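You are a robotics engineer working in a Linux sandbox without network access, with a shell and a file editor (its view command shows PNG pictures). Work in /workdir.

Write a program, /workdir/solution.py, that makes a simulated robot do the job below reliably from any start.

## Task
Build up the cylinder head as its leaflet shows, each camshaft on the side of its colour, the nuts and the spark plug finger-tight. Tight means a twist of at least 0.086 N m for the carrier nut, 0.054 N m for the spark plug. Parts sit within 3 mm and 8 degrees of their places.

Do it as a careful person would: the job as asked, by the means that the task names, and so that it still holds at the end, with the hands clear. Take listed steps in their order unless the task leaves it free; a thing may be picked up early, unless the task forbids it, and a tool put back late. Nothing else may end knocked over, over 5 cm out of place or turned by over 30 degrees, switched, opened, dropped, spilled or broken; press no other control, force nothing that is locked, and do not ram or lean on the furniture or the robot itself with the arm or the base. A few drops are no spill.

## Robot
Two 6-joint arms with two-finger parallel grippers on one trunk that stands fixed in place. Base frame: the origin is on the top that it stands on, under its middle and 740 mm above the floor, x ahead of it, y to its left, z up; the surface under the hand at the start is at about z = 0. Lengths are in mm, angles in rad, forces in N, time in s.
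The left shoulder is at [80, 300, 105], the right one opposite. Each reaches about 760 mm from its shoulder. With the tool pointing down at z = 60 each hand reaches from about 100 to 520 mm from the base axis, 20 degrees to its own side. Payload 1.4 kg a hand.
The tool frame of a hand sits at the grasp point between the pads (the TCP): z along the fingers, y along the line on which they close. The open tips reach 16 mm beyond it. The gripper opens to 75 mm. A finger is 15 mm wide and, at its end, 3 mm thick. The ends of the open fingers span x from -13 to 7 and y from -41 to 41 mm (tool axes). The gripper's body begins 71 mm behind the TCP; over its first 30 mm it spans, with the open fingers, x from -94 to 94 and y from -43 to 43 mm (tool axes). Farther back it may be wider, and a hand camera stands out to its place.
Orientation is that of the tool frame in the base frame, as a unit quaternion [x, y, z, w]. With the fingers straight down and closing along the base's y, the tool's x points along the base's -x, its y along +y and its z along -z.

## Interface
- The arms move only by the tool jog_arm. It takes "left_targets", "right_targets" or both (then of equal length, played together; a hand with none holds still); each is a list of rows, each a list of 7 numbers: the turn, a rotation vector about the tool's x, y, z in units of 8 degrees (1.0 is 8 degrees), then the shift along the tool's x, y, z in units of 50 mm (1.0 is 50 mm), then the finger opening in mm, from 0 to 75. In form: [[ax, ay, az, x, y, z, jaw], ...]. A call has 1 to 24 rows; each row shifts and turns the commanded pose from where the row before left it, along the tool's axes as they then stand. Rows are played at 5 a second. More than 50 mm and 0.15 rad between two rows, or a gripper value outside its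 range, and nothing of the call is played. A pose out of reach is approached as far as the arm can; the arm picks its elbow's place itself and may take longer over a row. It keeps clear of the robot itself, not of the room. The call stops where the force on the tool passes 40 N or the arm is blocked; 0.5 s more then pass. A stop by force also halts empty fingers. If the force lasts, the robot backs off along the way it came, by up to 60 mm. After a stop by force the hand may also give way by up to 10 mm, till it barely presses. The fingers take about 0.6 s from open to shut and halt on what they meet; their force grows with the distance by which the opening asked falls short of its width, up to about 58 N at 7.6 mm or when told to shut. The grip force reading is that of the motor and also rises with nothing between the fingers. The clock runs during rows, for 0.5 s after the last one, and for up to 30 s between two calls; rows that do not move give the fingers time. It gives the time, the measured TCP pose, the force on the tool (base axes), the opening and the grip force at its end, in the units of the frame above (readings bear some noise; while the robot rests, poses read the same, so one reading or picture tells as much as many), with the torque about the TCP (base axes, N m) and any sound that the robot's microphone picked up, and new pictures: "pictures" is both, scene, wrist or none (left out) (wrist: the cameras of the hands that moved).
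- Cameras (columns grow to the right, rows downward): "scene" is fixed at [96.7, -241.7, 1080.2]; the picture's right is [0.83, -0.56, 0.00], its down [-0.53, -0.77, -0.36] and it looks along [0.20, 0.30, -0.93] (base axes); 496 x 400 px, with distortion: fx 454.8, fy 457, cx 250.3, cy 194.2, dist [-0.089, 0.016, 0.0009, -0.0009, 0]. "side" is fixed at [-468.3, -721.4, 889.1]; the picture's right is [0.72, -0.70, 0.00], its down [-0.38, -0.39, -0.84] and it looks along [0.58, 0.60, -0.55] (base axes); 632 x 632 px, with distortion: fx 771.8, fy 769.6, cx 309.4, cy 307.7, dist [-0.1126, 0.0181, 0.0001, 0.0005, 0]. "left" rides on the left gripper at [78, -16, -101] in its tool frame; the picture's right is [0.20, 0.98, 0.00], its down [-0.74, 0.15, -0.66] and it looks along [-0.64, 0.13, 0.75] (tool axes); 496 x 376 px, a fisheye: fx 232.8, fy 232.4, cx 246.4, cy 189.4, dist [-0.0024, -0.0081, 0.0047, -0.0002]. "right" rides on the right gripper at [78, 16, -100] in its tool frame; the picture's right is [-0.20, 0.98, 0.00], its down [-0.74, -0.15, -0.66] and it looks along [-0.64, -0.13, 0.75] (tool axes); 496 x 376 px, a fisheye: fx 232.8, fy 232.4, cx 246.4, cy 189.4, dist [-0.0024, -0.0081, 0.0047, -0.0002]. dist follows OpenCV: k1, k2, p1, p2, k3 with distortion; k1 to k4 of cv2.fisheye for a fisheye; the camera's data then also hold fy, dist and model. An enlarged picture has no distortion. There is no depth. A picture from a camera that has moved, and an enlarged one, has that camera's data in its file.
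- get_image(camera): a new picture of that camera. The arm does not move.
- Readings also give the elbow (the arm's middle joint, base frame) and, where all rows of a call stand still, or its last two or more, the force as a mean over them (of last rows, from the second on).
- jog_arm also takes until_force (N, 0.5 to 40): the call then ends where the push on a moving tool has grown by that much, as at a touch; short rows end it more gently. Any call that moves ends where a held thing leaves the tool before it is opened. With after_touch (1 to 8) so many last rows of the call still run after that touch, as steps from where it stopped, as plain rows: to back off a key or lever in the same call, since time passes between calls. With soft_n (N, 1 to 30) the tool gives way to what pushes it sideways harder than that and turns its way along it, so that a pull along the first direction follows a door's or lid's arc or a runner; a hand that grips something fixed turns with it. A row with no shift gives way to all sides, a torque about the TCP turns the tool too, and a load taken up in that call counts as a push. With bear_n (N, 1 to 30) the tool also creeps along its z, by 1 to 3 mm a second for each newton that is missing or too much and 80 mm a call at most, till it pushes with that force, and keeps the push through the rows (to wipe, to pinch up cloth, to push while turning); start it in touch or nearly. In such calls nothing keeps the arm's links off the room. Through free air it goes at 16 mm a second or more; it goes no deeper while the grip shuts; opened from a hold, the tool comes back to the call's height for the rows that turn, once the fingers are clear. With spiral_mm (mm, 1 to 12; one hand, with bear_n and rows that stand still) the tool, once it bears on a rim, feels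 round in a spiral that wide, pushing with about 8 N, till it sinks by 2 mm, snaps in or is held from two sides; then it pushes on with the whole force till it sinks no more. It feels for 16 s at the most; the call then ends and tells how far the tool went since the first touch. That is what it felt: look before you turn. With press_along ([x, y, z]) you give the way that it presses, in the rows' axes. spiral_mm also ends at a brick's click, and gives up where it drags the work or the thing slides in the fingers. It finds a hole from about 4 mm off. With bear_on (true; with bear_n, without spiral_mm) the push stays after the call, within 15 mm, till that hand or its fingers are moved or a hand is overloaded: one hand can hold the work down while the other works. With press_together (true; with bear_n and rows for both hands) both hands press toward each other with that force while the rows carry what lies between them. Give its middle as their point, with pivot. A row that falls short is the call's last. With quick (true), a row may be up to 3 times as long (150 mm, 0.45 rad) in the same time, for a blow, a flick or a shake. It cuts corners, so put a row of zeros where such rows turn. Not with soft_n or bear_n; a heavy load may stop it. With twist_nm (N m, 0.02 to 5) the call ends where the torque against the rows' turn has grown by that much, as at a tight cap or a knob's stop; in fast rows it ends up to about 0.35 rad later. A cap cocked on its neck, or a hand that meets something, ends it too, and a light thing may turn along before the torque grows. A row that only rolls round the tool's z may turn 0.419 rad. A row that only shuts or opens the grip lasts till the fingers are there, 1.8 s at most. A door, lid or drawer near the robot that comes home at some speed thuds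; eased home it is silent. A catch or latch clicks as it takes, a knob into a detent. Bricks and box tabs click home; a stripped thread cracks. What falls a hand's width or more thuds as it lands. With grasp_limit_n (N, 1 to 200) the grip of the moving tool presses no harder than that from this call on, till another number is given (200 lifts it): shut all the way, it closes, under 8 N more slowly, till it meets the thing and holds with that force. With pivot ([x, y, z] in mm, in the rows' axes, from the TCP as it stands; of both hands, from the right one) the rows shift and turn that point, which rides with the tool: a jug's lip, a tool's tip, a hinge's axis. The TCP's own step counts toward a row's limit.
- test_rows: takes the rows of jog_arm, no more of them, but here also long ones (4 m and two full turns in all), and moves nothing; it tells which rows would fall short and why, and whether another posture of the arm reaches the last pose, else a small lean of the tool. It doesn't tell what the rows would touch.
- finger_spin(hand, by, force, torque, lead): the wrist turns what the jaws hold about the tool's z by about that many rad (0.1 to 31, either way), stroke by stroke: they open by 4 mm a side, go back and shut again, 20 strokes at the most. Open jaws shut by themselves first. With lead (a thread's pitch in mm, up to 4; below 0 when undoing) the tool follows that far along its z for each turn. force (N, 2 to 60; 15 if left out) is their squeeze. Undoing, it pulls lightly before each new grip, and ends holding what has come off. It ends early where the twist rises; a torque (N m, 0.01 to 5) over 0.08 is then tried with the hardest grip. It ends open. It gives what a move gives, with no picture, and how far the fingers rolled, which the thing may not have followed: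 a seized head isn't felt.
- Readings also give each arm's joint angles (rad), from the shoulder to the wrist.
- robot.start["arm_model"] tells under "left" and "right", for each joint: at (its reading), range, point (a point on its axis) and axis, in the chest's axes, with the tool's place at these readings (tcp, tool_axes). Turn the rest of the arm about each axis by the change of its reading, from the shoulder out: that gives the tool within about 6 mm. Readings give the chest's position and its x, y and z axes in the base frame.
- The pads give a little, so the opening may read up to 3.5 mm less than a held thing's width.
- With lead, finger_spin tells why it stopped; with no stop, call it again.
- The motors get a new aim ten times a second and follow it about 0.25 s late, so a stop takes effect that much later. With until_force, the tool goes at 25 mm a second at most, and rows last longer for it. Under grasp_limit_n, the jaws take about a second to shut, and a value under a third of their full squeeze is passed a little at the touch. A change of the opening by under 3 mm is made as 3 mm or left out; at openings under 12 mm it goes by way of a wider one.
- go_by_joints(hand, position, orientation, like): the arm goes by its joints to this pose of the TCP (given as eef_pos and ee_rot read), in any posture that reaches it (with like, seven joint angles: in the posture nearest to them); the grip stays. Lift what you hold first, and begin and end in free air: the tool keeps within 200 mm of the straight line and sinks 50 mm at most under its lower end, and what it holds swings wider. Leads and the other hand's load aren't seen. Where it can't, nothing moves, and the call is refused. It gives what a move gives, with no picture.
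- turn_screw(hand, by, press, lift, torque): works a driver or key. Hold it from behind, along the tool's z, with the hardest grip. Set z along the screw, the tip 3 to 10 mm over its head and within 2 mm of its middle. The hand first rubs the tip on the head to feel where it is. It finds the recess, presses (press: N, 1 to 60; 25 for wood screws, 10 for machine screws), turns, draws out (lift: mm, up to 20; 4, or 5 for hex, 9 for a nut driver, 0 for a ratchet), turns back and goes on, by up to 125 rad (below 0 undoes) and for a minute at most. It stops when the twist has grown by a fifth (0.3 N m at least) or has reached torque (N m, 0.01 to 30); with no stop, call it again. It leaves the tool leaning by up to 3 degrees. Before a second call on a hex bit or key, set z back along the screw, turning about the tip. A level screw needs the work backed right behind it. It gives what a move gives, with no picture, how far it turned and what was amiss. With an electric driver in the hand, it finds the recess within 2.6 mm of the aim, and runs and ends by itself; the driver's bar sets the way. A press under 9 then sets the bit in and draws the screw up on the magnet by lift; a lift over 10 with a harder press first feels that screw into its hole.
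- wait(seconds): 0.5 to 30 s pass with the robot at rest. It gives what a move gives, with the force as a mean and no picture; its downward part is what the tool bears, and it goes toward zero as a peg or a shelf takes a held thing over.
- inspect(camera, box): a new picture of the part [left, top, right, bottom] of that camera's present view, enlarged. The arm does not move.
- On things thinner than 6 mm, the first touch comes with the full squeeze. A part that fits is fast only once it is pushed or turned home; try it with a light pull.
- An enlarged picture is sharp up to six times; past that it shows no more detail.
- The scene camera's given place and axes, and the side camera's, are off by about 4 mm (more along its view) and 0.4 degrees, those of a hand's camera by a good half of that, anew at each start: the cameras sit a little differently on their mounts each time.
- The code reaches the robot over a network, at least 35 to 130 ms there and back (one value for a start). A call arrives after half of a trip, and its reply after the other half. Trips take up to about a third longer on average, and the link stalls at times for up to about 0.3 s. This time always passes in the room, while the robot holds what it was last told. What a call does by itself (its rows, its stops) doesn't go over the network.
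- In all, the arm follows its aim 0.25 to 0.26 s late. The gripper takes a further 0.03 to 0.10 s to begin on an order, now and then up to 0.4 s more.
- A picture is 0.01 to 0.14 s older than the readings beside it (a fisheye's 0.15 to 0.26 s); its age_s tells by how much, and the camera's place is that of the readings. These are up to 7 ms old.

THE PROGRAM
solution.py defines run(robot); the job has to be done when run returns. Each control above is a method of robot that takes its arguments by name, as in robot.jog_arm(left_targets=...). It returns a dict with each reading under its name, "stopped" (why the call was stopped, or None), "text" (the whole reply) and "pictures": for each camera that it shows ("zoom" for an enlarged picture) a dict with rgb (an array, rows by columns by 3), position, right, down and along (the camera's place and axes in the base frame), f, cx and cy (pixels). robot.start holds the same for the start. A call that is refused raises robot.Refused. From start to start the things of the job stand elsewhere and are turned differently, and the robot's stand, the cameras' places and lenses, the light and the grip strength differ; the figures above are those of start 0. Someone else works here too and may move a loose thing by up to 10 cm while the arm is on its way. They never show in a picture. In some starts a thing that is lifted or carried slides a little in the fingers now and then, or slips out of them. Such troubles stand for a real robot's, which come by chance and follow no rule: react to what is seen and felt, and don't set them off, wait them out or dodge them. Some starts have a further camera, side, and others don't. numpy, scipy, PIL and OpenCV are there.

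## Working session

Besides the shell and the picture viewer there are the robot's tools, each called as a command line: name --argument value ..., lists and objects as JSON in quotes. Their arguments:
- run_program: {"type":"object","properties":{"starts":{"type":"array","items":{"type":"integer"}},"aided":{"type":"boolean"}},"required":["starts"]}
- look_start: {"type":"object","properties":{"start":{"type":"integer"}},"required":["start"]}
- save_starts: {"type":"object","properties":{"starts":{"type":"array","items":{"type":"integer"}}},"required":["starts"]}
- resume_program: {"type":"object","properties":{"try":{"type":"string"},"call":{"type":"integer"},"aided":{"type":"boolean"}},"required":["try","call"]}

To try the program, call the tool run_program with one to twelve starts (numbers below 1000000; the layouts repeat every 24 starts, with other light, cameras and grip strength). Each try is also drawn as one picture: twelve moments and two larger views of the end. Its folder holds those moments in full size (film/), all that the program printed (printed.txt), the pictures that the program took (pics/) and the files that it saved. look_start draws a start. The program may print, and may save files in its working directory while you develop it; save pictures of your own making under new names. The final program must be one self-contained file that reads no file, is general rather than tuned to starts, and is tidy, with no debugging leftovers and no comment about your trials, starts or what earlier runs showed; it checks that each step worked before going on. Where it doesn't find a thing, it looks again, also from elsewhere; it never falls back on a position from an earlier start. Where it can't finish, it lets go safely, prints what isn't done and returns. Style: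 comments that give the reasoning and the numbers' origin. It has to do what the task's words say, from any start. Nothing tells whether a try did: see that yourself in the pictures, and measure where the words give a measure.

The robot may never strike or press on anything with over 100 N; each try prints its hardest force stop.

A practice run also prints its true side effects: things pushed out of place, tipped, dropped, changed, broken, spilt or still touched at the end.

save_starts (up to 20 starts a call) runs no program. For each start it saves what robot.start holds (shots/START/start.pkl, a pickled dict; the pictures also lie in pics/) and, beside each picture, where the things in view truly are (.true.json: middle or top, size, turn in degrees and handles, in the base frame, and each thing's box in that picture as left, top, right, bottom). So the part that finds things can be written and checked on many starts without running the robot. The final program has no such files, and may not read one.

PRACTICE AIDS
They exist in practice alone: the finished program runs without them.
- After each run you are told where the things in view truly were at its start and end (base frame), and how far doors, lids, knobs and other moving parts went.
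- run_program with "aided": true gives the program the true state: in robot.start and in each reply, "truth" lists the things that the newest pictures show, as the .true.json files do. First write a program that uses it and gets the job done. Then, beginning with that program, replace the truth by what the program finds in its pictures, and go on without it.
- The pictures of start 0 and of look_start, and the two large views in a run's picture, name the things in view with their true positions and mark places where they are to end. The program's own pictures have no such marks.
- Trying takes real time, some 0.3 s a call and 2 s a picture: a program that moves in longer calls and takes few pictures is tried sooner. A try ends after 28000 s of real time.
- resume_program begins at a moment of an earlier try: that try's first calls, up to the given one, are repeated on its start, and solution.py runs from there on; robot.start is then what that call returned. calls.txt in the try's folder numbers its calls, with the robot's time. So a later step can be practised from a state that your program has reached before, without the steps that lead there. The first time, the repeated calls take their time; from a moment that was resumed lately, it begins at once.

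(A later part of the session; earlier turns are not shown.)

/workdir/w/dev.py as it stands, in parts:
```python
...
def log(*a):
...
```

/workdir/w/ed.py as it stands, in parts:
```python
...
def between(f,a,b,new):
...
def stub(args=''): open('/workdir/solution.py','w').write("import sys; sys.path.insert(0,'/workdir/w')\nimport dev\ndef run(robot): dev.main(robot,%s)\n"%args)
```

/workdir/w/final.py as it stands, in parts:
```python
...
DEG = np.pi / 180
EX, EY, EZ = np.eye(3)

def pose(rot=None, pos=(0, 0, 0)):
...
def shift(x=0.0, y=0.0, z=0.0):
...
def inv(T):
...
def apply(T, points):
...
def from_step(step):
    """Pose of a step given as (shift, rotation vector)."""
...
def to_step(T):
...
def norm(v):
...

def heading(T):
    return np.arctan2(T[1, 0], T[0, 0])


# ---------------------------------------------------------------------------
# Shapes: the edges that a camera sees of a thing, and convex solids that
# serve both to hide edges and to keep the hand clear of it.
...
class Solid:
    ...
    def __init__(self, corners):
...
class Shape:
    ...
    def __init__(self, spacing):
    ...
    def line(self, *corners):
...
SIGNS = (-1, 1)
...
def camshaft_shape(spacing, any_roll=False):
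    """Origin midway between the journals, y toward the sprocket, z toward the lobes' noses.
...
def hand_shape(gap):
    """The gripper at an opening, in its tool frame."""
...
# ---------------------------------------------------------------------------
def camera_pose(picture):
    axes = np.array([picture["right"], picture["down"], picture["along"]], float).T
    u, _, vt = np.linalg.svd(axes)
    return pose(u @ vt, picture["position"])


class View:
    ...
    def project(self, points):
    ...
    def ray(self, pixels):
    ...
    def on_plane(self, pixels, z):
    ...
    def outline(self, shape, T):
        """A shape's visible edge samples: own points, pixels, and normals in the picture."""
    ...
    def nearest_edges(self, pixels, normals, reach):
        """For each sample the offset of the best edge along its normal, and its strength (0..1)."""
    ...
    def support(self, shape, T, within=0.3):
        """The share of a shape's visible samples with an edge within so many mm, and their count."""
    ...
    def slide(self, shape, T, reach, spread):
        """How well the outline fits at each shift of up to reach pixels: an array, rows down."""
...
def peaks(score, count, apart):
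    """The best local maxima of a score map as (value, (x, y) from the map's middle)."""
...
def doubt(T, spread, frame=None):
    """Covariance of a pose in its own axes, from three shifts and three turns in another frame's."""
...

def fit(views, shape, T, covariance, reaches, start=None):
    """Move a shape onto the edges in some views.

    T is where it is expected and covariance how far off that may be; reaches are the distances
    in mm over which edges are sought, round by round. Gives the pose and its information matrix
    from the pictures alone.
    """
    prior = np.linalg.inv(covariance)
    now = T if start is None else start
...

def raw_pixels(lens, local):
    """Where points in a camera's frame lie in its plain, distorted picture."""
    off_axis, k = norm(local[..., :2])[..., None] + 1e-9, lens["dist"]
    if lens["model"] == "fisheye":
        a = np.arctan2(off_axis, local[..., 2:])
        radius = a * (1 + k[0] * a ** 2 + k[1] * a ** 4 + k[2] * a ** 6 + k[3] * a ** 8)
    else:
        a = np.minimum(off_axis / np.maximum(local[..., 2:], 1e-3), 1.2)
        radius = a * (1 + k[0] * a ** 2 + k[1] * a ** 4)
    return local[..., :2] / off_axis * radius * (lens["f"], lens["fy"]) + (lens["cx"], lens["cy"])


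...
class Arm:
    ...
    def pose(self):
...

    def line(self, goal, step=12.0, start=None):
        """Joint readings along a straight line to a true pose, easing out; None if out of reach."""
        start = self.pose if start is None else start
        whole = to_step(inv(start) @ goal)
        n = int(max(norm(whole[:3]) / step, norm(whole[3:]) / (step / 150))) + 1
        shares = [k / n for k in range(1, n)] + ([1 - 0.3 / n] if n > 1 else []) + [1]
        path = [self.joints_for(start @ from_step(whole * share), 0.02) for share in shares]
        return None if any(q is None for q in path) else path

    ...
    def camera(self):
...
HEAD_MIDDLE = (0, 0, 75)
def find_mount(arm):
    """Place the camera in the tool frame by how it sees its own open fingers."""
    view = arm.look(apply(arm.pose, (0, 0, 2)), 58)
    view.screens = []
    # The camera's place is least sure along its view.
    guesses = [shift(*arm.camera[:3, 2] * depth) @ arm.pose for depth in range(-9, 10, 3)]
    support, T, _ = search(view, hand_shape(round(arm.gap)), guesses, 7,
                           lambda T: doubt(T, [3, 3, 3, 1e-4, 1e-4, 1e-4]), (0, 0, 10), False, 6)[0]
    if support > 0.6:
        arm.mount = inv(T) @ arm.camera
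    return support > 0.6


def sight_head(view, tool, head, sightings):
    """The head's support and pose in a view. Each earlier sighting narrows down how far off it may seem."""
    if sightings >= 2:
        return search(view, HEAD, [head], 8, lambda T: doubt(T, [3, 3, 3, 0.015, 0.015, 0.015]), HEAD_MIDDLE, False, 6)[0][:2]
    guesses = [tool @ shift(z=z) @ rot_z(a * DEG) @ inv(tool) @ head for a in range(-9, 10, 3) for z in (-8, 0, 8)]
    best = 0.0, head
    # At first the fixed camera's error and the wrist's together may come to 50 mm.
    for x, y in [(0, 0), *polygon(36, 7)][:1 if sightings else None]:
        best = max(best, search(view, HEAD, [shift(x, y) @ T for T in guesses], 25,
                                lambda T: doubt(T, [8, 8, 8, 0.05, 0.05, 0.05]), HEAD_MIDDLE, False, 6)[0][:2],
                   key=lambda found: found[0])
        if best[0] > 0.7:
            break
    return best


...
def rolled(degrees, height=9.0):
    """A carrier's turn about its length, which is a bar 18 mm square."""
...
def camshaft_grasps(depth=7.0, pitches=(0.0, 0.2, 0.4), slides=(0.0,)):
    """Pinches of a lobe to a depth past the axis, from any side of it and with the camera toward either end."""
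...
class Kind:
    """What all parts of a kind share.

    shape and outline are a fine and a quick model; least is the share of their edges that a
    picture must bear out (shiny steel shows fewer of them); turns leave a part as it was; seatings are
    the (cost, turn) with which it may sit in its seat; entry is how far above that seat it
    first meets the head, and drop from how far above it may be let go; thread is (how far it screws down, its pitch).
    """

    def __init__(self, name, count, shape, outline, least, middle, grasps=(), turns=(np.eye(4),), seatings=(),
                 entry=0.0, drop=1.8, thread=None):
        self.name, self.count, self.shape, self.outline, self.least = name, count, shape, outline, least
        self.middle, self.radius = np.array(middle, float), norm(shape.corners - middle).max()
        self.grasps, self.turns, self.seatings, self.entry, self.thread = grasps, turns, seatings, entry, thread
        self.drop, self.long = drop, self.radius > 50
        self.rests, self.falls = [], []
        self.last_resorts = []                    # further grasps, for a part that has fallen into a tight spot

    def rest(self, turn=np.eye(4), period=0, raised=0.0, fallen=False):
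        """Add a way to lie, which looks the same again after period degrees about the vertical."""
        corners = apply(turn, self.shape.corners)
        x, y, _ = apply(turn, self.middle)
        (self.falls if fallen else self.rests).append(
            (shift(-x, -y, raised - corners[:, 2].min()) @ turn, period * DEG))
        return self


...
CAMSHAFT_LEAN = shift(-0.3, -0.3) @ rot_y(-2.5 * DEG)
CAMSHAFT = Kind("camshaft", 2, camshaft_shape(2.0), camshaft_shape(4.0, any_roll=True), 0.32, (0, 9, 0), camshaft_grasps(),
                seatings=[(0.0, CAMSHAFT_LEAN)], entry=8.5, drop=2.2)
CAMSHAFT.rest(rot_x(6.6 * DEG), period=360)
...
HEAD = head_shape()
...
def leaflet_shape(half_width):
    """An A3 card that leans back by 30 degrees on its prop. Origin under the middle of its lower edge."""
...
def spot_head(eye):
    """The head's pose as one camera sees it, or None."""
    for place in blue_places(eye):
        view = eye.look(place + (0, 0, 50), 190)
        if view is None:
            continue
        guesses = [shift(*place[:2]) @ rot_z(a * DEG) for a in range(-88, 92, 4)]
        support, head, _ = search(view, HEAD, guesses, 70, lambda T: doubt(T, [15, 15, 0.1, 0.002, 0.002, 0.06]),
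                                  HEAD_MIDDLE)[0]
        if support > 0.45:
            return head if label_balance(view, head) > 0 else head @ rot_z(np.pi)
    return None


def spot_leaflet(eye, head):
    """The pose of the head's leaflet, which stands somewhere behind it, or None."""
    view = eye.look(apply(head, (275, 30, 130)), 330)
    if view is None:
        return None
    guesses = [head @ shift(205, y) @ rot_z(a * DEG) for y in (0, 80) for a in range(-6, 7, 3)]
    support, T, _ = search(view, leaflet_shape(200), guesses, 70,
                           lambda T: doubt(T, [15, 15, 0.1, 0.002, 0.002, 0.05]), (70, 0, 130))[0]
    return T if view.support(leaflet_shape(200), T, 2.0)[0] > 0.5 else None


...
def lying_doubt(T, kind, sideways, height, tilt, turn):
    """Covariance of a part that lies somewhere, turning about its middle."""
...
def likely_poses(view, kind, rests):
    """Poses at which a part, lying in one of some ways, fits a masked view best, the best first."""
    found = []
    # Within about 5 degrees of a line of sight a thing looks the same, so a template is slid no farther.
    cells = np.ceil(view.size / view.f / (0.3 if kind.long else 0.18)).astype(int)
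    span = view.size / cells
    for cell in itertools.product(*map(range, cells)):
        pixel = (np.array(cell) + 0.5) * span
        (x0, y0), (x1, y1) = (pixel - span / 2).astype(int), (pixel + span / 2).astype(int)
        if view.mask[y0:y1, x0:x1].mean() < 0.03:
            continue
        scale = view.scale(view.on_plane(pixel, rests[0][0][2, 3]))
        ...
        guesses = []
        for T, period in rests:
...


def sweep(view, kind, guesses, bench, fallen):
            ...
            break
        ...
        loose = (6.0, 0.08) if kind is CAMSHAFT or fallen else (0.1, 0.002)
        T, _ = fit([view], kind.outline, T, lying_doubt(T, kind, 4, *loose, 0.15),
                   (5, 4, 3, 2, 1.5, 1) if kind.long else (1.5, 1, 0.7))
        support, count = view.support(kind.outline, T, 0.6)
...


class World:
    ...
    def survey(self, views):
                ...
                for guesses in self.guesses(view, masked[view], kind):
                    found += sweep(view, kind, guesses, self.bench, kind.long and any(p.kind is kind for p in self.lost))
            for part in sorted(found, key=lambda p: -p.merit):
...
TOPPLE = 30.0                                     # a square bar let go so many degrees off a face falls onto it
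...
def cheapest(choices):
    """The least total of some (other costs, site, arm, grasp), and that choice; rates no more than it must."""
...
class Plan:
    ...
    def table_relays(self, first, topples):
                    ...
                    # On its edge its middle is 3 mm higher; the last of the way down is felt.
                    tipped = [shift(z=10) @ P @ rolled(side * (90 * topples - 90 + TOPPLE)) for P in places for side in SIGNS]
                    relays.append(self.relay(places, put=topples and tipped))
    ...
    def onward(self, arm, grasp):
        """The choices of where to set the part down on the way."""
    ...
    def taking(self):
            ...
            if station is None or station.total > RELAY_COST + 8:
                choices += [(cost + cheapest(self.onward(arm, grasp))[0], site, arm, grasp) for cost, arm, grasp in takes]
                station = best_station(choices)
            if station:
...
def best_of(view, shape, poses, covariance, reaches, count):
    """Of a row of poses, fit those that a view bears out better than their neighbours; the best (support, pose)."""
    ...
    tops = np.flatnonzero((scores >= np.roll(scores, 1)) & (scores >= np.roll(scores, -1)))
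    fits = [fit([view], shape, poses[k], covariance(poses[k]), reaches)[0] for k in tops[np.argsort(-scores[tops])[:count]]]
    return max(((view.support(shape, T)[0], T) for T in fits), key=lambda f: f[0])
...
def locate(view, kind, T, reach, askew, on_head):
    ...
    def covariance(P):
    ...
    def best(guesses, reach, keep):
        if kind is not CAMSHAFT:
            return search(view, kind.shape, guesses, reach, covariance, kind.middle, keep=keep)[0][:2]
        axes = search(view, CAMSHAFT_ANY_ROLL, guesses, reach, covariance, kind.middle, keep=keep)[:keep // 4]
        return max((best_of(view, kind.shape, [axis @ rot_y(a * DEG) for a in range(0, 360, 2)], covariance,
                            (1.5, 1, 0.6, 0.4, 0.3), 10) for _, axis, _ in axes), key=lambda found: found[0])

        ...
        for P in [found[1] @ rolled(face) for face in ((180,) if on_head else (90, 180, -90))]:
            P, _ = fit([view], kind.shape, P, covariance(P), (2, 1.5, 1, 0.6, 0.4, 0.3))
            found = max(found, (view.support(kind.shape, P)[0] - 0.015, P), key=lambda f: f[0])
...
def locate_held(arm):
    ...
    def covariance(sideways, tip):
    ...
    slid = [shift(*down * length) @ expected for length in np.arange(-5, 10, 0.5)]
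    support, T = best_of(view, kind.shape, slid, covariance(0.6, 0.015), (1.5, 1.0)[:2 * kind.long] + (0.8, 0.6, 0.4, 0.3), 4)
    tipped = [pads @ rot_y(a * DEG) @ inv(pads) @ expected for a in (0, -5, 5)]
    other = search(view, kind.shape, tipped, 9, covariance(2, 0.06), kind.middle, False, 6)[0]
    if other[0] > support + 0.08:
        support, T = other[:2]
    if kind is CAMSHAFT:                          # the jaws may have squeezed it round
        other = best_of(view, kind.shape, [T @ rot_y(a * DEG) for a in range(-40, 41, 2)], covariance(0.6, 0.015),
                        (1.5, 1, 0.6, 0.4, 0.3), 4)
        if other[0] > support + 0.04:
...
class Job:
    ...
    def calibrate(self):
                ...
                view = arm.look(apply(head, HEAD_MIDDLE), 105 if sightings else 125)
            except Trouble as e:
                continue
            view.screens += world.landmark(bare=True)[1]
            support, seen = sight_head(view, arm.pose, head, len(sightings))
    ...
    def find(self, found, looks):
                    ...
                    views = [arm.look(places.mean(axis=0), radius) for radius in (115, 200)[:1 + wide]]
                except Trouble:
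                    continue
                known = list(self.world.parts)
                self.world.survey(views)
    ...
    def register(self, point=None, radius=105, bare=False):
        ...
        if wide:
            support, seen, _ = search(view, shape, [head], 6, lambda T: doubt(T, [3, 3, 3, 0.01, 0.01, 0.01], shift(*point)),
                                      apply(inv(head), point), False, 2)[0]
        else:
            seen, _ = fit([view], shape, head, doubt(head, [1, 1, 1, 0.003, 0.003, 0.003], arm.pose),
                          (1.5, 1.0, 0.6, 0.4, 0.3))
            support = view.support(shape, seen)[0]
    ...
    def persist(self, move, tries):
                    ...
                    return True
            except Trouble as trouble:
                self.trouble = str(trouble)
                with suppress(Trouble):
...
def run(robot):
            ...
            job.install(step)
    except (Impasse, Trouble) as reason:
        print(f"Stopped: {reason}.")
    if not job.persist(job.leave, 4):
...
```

```bash
cd /workdir/w; cp -r ../src ../src_042; grep -n "\.line(goal\|arm.line(\|self.line(goal" ../src/*.py | cut -c1-120; ./E <<'EOF'
between('30','def fit(views','def raw_pixels','''def fit(view, shape, T, covariance, reaches):
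    """Move a shape onto the edges in a view, and give its pose.

    T is where it is expected and covariance how far off that may be; reaches are the distances
    in mm over which edges are sought, round by round.
    """
    prior, now = np.linalg.inv(covariance), T
    for reach in reaches:
        points, pixels, normals = view.outline(shape, now)
        if len(points) < 6:
            break
        in_pixels = max(1.5, round(2 * reach * view.scale(now[:3, 3])) / 2)
        misses, weights = view.nearest_edges(pixels, normals, in_pixels)
        to_camera = inv(view.camera) @ now
        local = apply(to_camera, points)
        pull = np.c_[normals, -(normals * local[:, :2]).sum(axis=1) / local[:, 2]]
        pull = (pull * view.f / local[:, 2:]) @ to_camera[:3, :3]
        slopes, width = np.c_[pull, np.cross(points, pull)], max(0.5, in_pixels / 4)
        off, step = to_step(inv(T) @ now), np.zeros(6)
        # An edge that stays far from the others' consensus belongs to something else, and fades out.
        for slack in (4, 2, 1, 1, 1):
            w = weights / (1 + ((misses - slopes @ step) / (slack * width)) ** 2) ** 2 / (2 * width) ** 2
            step = np.linalg.solve(slopes.T @ (slopes * w[:, None]) + prior, slopes.T @ (w * misses) - prior @ off)
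        now = now @ from_step(step)
    return now


def search(view, shape, guesses, reach, covariance, anchor, level=True, keep=4):
    """Find a shape within reach (mm) of one of some poses: some (support, pose), the best first.

    The outline is slid over the picture and the best few places are fitted. With level the
    shape slides at its height, else square to the line of sight. anchor is its middle.
    """
    found, eye = [], view.camera[:3, 3]
    for T in guesses:
        middle = apply(T, anchor)
        scale = view.scale(middle)
        spread = int(np.clip(round(0.6 * scale), 1, 4))
        for value, offset in peaks(view.slide(shape, T, int(reach * scale) + 1, spread), keep, 2 * spread + 1):
            pixel = view.project(middle) + offset
            moved = view.on_plane(pixel, middle[2]) if level else eye + view.ray(pixel) * norm(middle - eye)
            found.append((value, shift(*(moved - middle)) @ T, max(1.0, 2.5 / scale)))
    fits = [fit(view, shape, T, covariance(T), wide * np.array(NARROWING))
            for _, T, wide in sorted(found, key=lambda f: -f[0])[:keep]]
    return sorted(((view.support(shape, T)[0], T) for T in fits), key=lambda f: -f[0])


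''')
sub('30','''def camera_pose(picture):''','''NARROWING = (2, 1.5, 1, 0.6, 0.4, 0.3)            # a fit's reaches (mm), down to about a pixel of a close look


def camera_pose(picture):''')
sub('40','''    def line(self, goal, step=12.0, start=None):''','''    def line(self, goal, step=12.0):''')
sub('40','''        start = self.pose if start is None else start
''','''        start = self.pose
''')
sub('10','EX, EY, EZ = np.eye(3)','EZ = np.array([0, 0, 1.0])')
sub('10','''

def heading(T):
    return np.arctan2(T[1, 0], T[0, 0])

''','''heading = lambda T: np.arctan2(T[1, 0], T[0, 0])  # DEV
''')
sub('50','''    support, T, _ = search(view, hand_shape(round(arm.gap)), guesses, 7,
                           lambda''','''    support, T = search(view, hand_shape(round(arm.gap)), guesses, 7,
                        lambda''')
sub('50','''        return search(view, HEAD, [head], 8, lambda T: doubt(T, [3, 3, 3, 0.015, 0.015, 0.015]), HEAD_MIDDLE, False, 6)[0][:2]''','''        return search(view, HEAD, [head], 8,
                      lambda T: doubt(T, [3, 3, 3, 0.015, 0.015, 0.015]), HEAD_MIDDLE, False, 6)[0]''')
sub('50','HEAD_MIDDLE, False, 6)[0][:2],','HEAD_MIDDLE, False, 6)[0],')
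sub('60','''        support, head, _ = search(view, HEAD, guesses, 70, lambda T: doubt(T, [15, 15, 0.1, 0.002, 0.002, 0.06]),
                                  HEAD_MIDDLE)[0]''','''        support, head = search(view, HEAD, guesses, 70,
                               lambda T: doubt(T, [15, 15, 0.1, 0.002, 0.002, 0.06]), HEAD_MIDDLE)[0]''')
sub('60','''    support, T, _ = search(view, leaflet_shape(200), guesses, 70,
                           lambda''','''    _, T = search(view, leaflet_shape(200), guesses, 70,
                  lambda''')
sub('60','''        T, _ = fit([view], kind.outline, T, lying_doubt(T, kind, 4, *loose, 0.15),
                   (5,''','''        T = fit(view, kind.outline, T, lying_doubt(T, kind, 4, *loose, 0.15),
                (5,''')
sub('75','''    fits = [fit([view], shape, poses[k], covariance(poses[k]), reaches)[0] for k in tops[np.argsort(-scores[tops])[:count]]]''','''    fits = [fit(view, shape, poses[k], covariance(poses[k]), reaches) for k in tops[np.argsort(-scores[tops])[:count]]]''')
sub('75','kind.middle, keep=keep)[0][:2]','kind.middle, keep=keep)[0]')
sub('75','''                            (1.5, 1, 0.6, 0.4, 0.3), 10) for _, axis, _ in axes)''','''                            NARROWING[1:], 10) for _, axis in axes)''')
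sub('75','P, _ = fit([view], kind.shape, P, covariance(P), (2, 1.5, 1, 0.6, 0.4, 0.3))','P = fit(view, kind.shape, P, covariance(P), NARROWING)')
sub('75','''    support, T = best_of(view, kind.shape, slid, covariance(0.6, 0.015), (1.5, 1.0)[:2 * kind.long] + (0.8, 0.6, 0.4, 0.3), 4)''','''    support, T = best_of(view, kind.shape, slid, covariance(0.6, 0.015),
                         (1.5, 1.0) * bool(kind.long) + (0.8, 0.6, 0.4, 0.3), 4)''')
sub('75','support, T = other[:2]','support, T = other')
sub('75','''                        (1.5, 1, 0.6, 0.4, 0.3), 4)''','''                        NARROWING[1:], 4)''')
sub('80','''            support, seen, _ = search(view, shape, [head], 6, lambda T: doubt(T, [3, 3, 3, 0.01, 0.01, 0.01], shift(*point)),
                                      apply(inv(head), point), False, 2)[0]''','''            support, seen = search(view, shape, [head], 6,
                                   lambda T: doubt(T, [3, 3, 3, 0.01, 0.01, 0.01], shift(*point)),
                                   apply(inv(head), point), False, 2)[0]''')
sub('80','''            seen, _ = fit([view], shape, head, doubt(head, [1, 1, 1, 0.003, 0.003, 0.003], arm.pose),
                          (1.5, 1.0, 0.6, 0.4, 0.3))''','''            seen = fit(view, shape, head, doubt(head, [1, 1, 1, 0.003, 0.003, 0.003], arm.pose), NARROWING[1:])''')
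sub('55','''CAMSHAFT = Kind("camshaft", 2, camshaft_shape(2.0), camshaft_shape(4.0, any_roll=True), 0.32, (0, 9, 0), camshaft_grasps(),
                seatings''','''CAMSHAFT = Kind("camshaft", 2, camshaft_shape(2.0), camshaft_shape(4.0, any_roll=True), 0.32, (0, 9, 0),
                camshaft_grasps(), seatings''')
between('55','''    """What all parts of a kind share.''','''    def __init__(self, name, count''','''    """What all parts of a kind share.

    shape, outline  a fine and a quick model
    least           the share of their edges that a picture must bear out; shiny steel shows fewer
    turns           those that leave a part as it was
    seatings        the (cost, turn) with which it may sit in its seat
    entry           how far above that seat it first meets the head
    drop            from how far above it may be let go, to slide home by itself
    thread          how far it screws down, and its pitch
    rests, falls    the ways in which it is laid out, and further ones in which it may land
    """

''')
sub('65','''            found = []
            for view, screens in zip(views, own):''','''            found, fallen = [], kind.long and any(p.kind is kind for p in self.lost)
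            for view, screens in zip(views, own):''')
sub('65','self.bench, kind.long and any(p.kind is kind for p in self.lost))','self.bench, fallen)')
sub('70','''                    tipped = [shift(z=10) @ P @ rolled(side * (90 * topples - 90 + TOPPLE)) for P in places for side in SIGNS]''','''                    roll = 90 * (topples - 1) + TOPPLE
                    tipped = [shift(z=10) @ P @ rolled(side * roll) for P in places for side in SIGNS]''')
sub('70','''                choices += [(cost + cheapest(self.onward(arm, grasp))[0], site, arm, grasp) for cost, arm, grasp in takes]''','''                choices += [(cost + cheapest(self.onward(arm, grasp))[0], site, arm, grasp)
                            for cost, arm, grasp in takes]''')
sub('80','''            except Trouble as trouble:
                log("TROUBLE"''','''            except (Trouble, self.robot.Refused, np.linalg.LinAlgError) as trouble:
                log("TROUBLE"''')
sub('80','''    except (Impasse, Trouble) as reason:
''','''    except Exception as reason:                   # whatever it is, the hands have to be cleared
''')
sub('80','''            except Trouble as e:
                log(" cal failed", str(e))  # DEV
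''','''            except Trouble:
                log(" cal failed", __import__("sys").exc_info()[1].args[0])  # DEV
''')
stub('')
EOF
awk 'length>120{n++} END{print n+0" long lines"}' final.py; grep -nE "\bE[XY]\b" final.py; cat ../src/20_shape.py | head -70; timeout 300 python camtest.py 0 12 | tail -3
```

```text
../src/40_arm.py:243:        path = self.line(goal, step)
../src/80_job.py:70:            if goal is not None and arm.line(goal):
0 long lines

# ---------------------------------------------------------------------------
# Shapes: the edges that a camera sees of a thing, and convex solids that
# serve both to hide edges and to keep the hand clear of it.
# ---------------------------------------------------------------------------
def polygon(radius, sides, turn=0.0):
    a = turn + np.arange(sides) * 2 * np.pi / sides
    return radius * np.c_[np.cos(a), np.sin(a)]


class Solid:
    """The convex hull of some corners."""

    def __init__(self, corners):
        self.corners = np.asarray(corners, float)
        hull = ConvexHull(self.corners)
        planes = np.unique(hull.equations.round(6), axis=0)
        self.normals, self.offsets = planes[:, :3], planes[:, 3]
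        self.triangles = self.corners[hull.simplices]
        self.low, self.high = self.corners.min(axis=0), self.corners.max(axis=0)

    def skin(self, spacing):
        """Points all over the surface, no farther apart than spacing."""
        points = []
        for a, b, c in self.triangles:
            n = int(np.ceil(max(norm(b - a), norm(c - a), norm(c - b)) / spacing))
            i, j = np.tril_indices(n + 1)
            points.append(a + np.outer(i / n, b - a) + np.outer(j / n, c - b))
        return np.vstack(points)

    def distance(self, points):
        """How far points lie outside (a lower bound beyond corners); < 0 inside."""
        return (points @ self.normals.T + self.offsets).max(axis=1)

    def hides(self, eye, points, grow):
        """Whether the solid, grown by so much, stands between eye and points."""
        start = self.normals @ eye + self.offsets - grow
        slope = (points - eye) @ self.normals.T
        at = -start / np.where(np.abs(slope) < 1e-9, 1e-9, slope)
        enter = np.where(slope < 0, at, 0).max(axis=1)
        leave = np.where(slope >= 0, at, 1).min(axis=1)
        return np.maximum(enter, 0) < np.minimum(leave, 1)


class Shape:
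    """Edge samples (points with tangents), round walls and solids of one thing."""

    def __init__(self, spacing):
        self.spacing = spacing
        self.points, self.tangents = np.zeros((0, 3)), np.zeros((0, 3))
        self.walls, self.solids = [], []

    def _add(self, points, tangents):
        self.points = np.vstack([self.points, points])
        self.tangents = np.vstack([self.tangents, np.broadcast_to(tangents, points.shape)])

    def _fractions(self, length, least=1):
        n = max(least, int(round(round(length, 0) / self.spacing)))
        return (np.arange(n)[:, None] + 0.5) / n

    def line(self, *corners):
        for a, b in zip(np.array(corners[:-1], float), np.array(corners[1:], float)):
            self._add(a + (b - a) * self._fractions(norm(b - a)), unit(b - a))

    def arc(self, T, radius, start=0.0, end=2 * np.pi):
        """Part of a circle round the z axis of T."""
        a = start + (end - start) * self._fractions(radius * (end - start), 4)
        x, y = T[:3, 0], T[:3, 1]
        self._add(T[:3, 3] + radius * (np.cos(a) * x + np.sin(a) * y), np.cos(a) * y - np.sin(a) * x)

start9/dbg/0331.pkl 0.47 [ 4. 29. 10.] 170 164 WRONG before [ 0. 18.  6.]
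15 views 1 wrong [0.53, 0.59, 0.68] 5.4 s each
```

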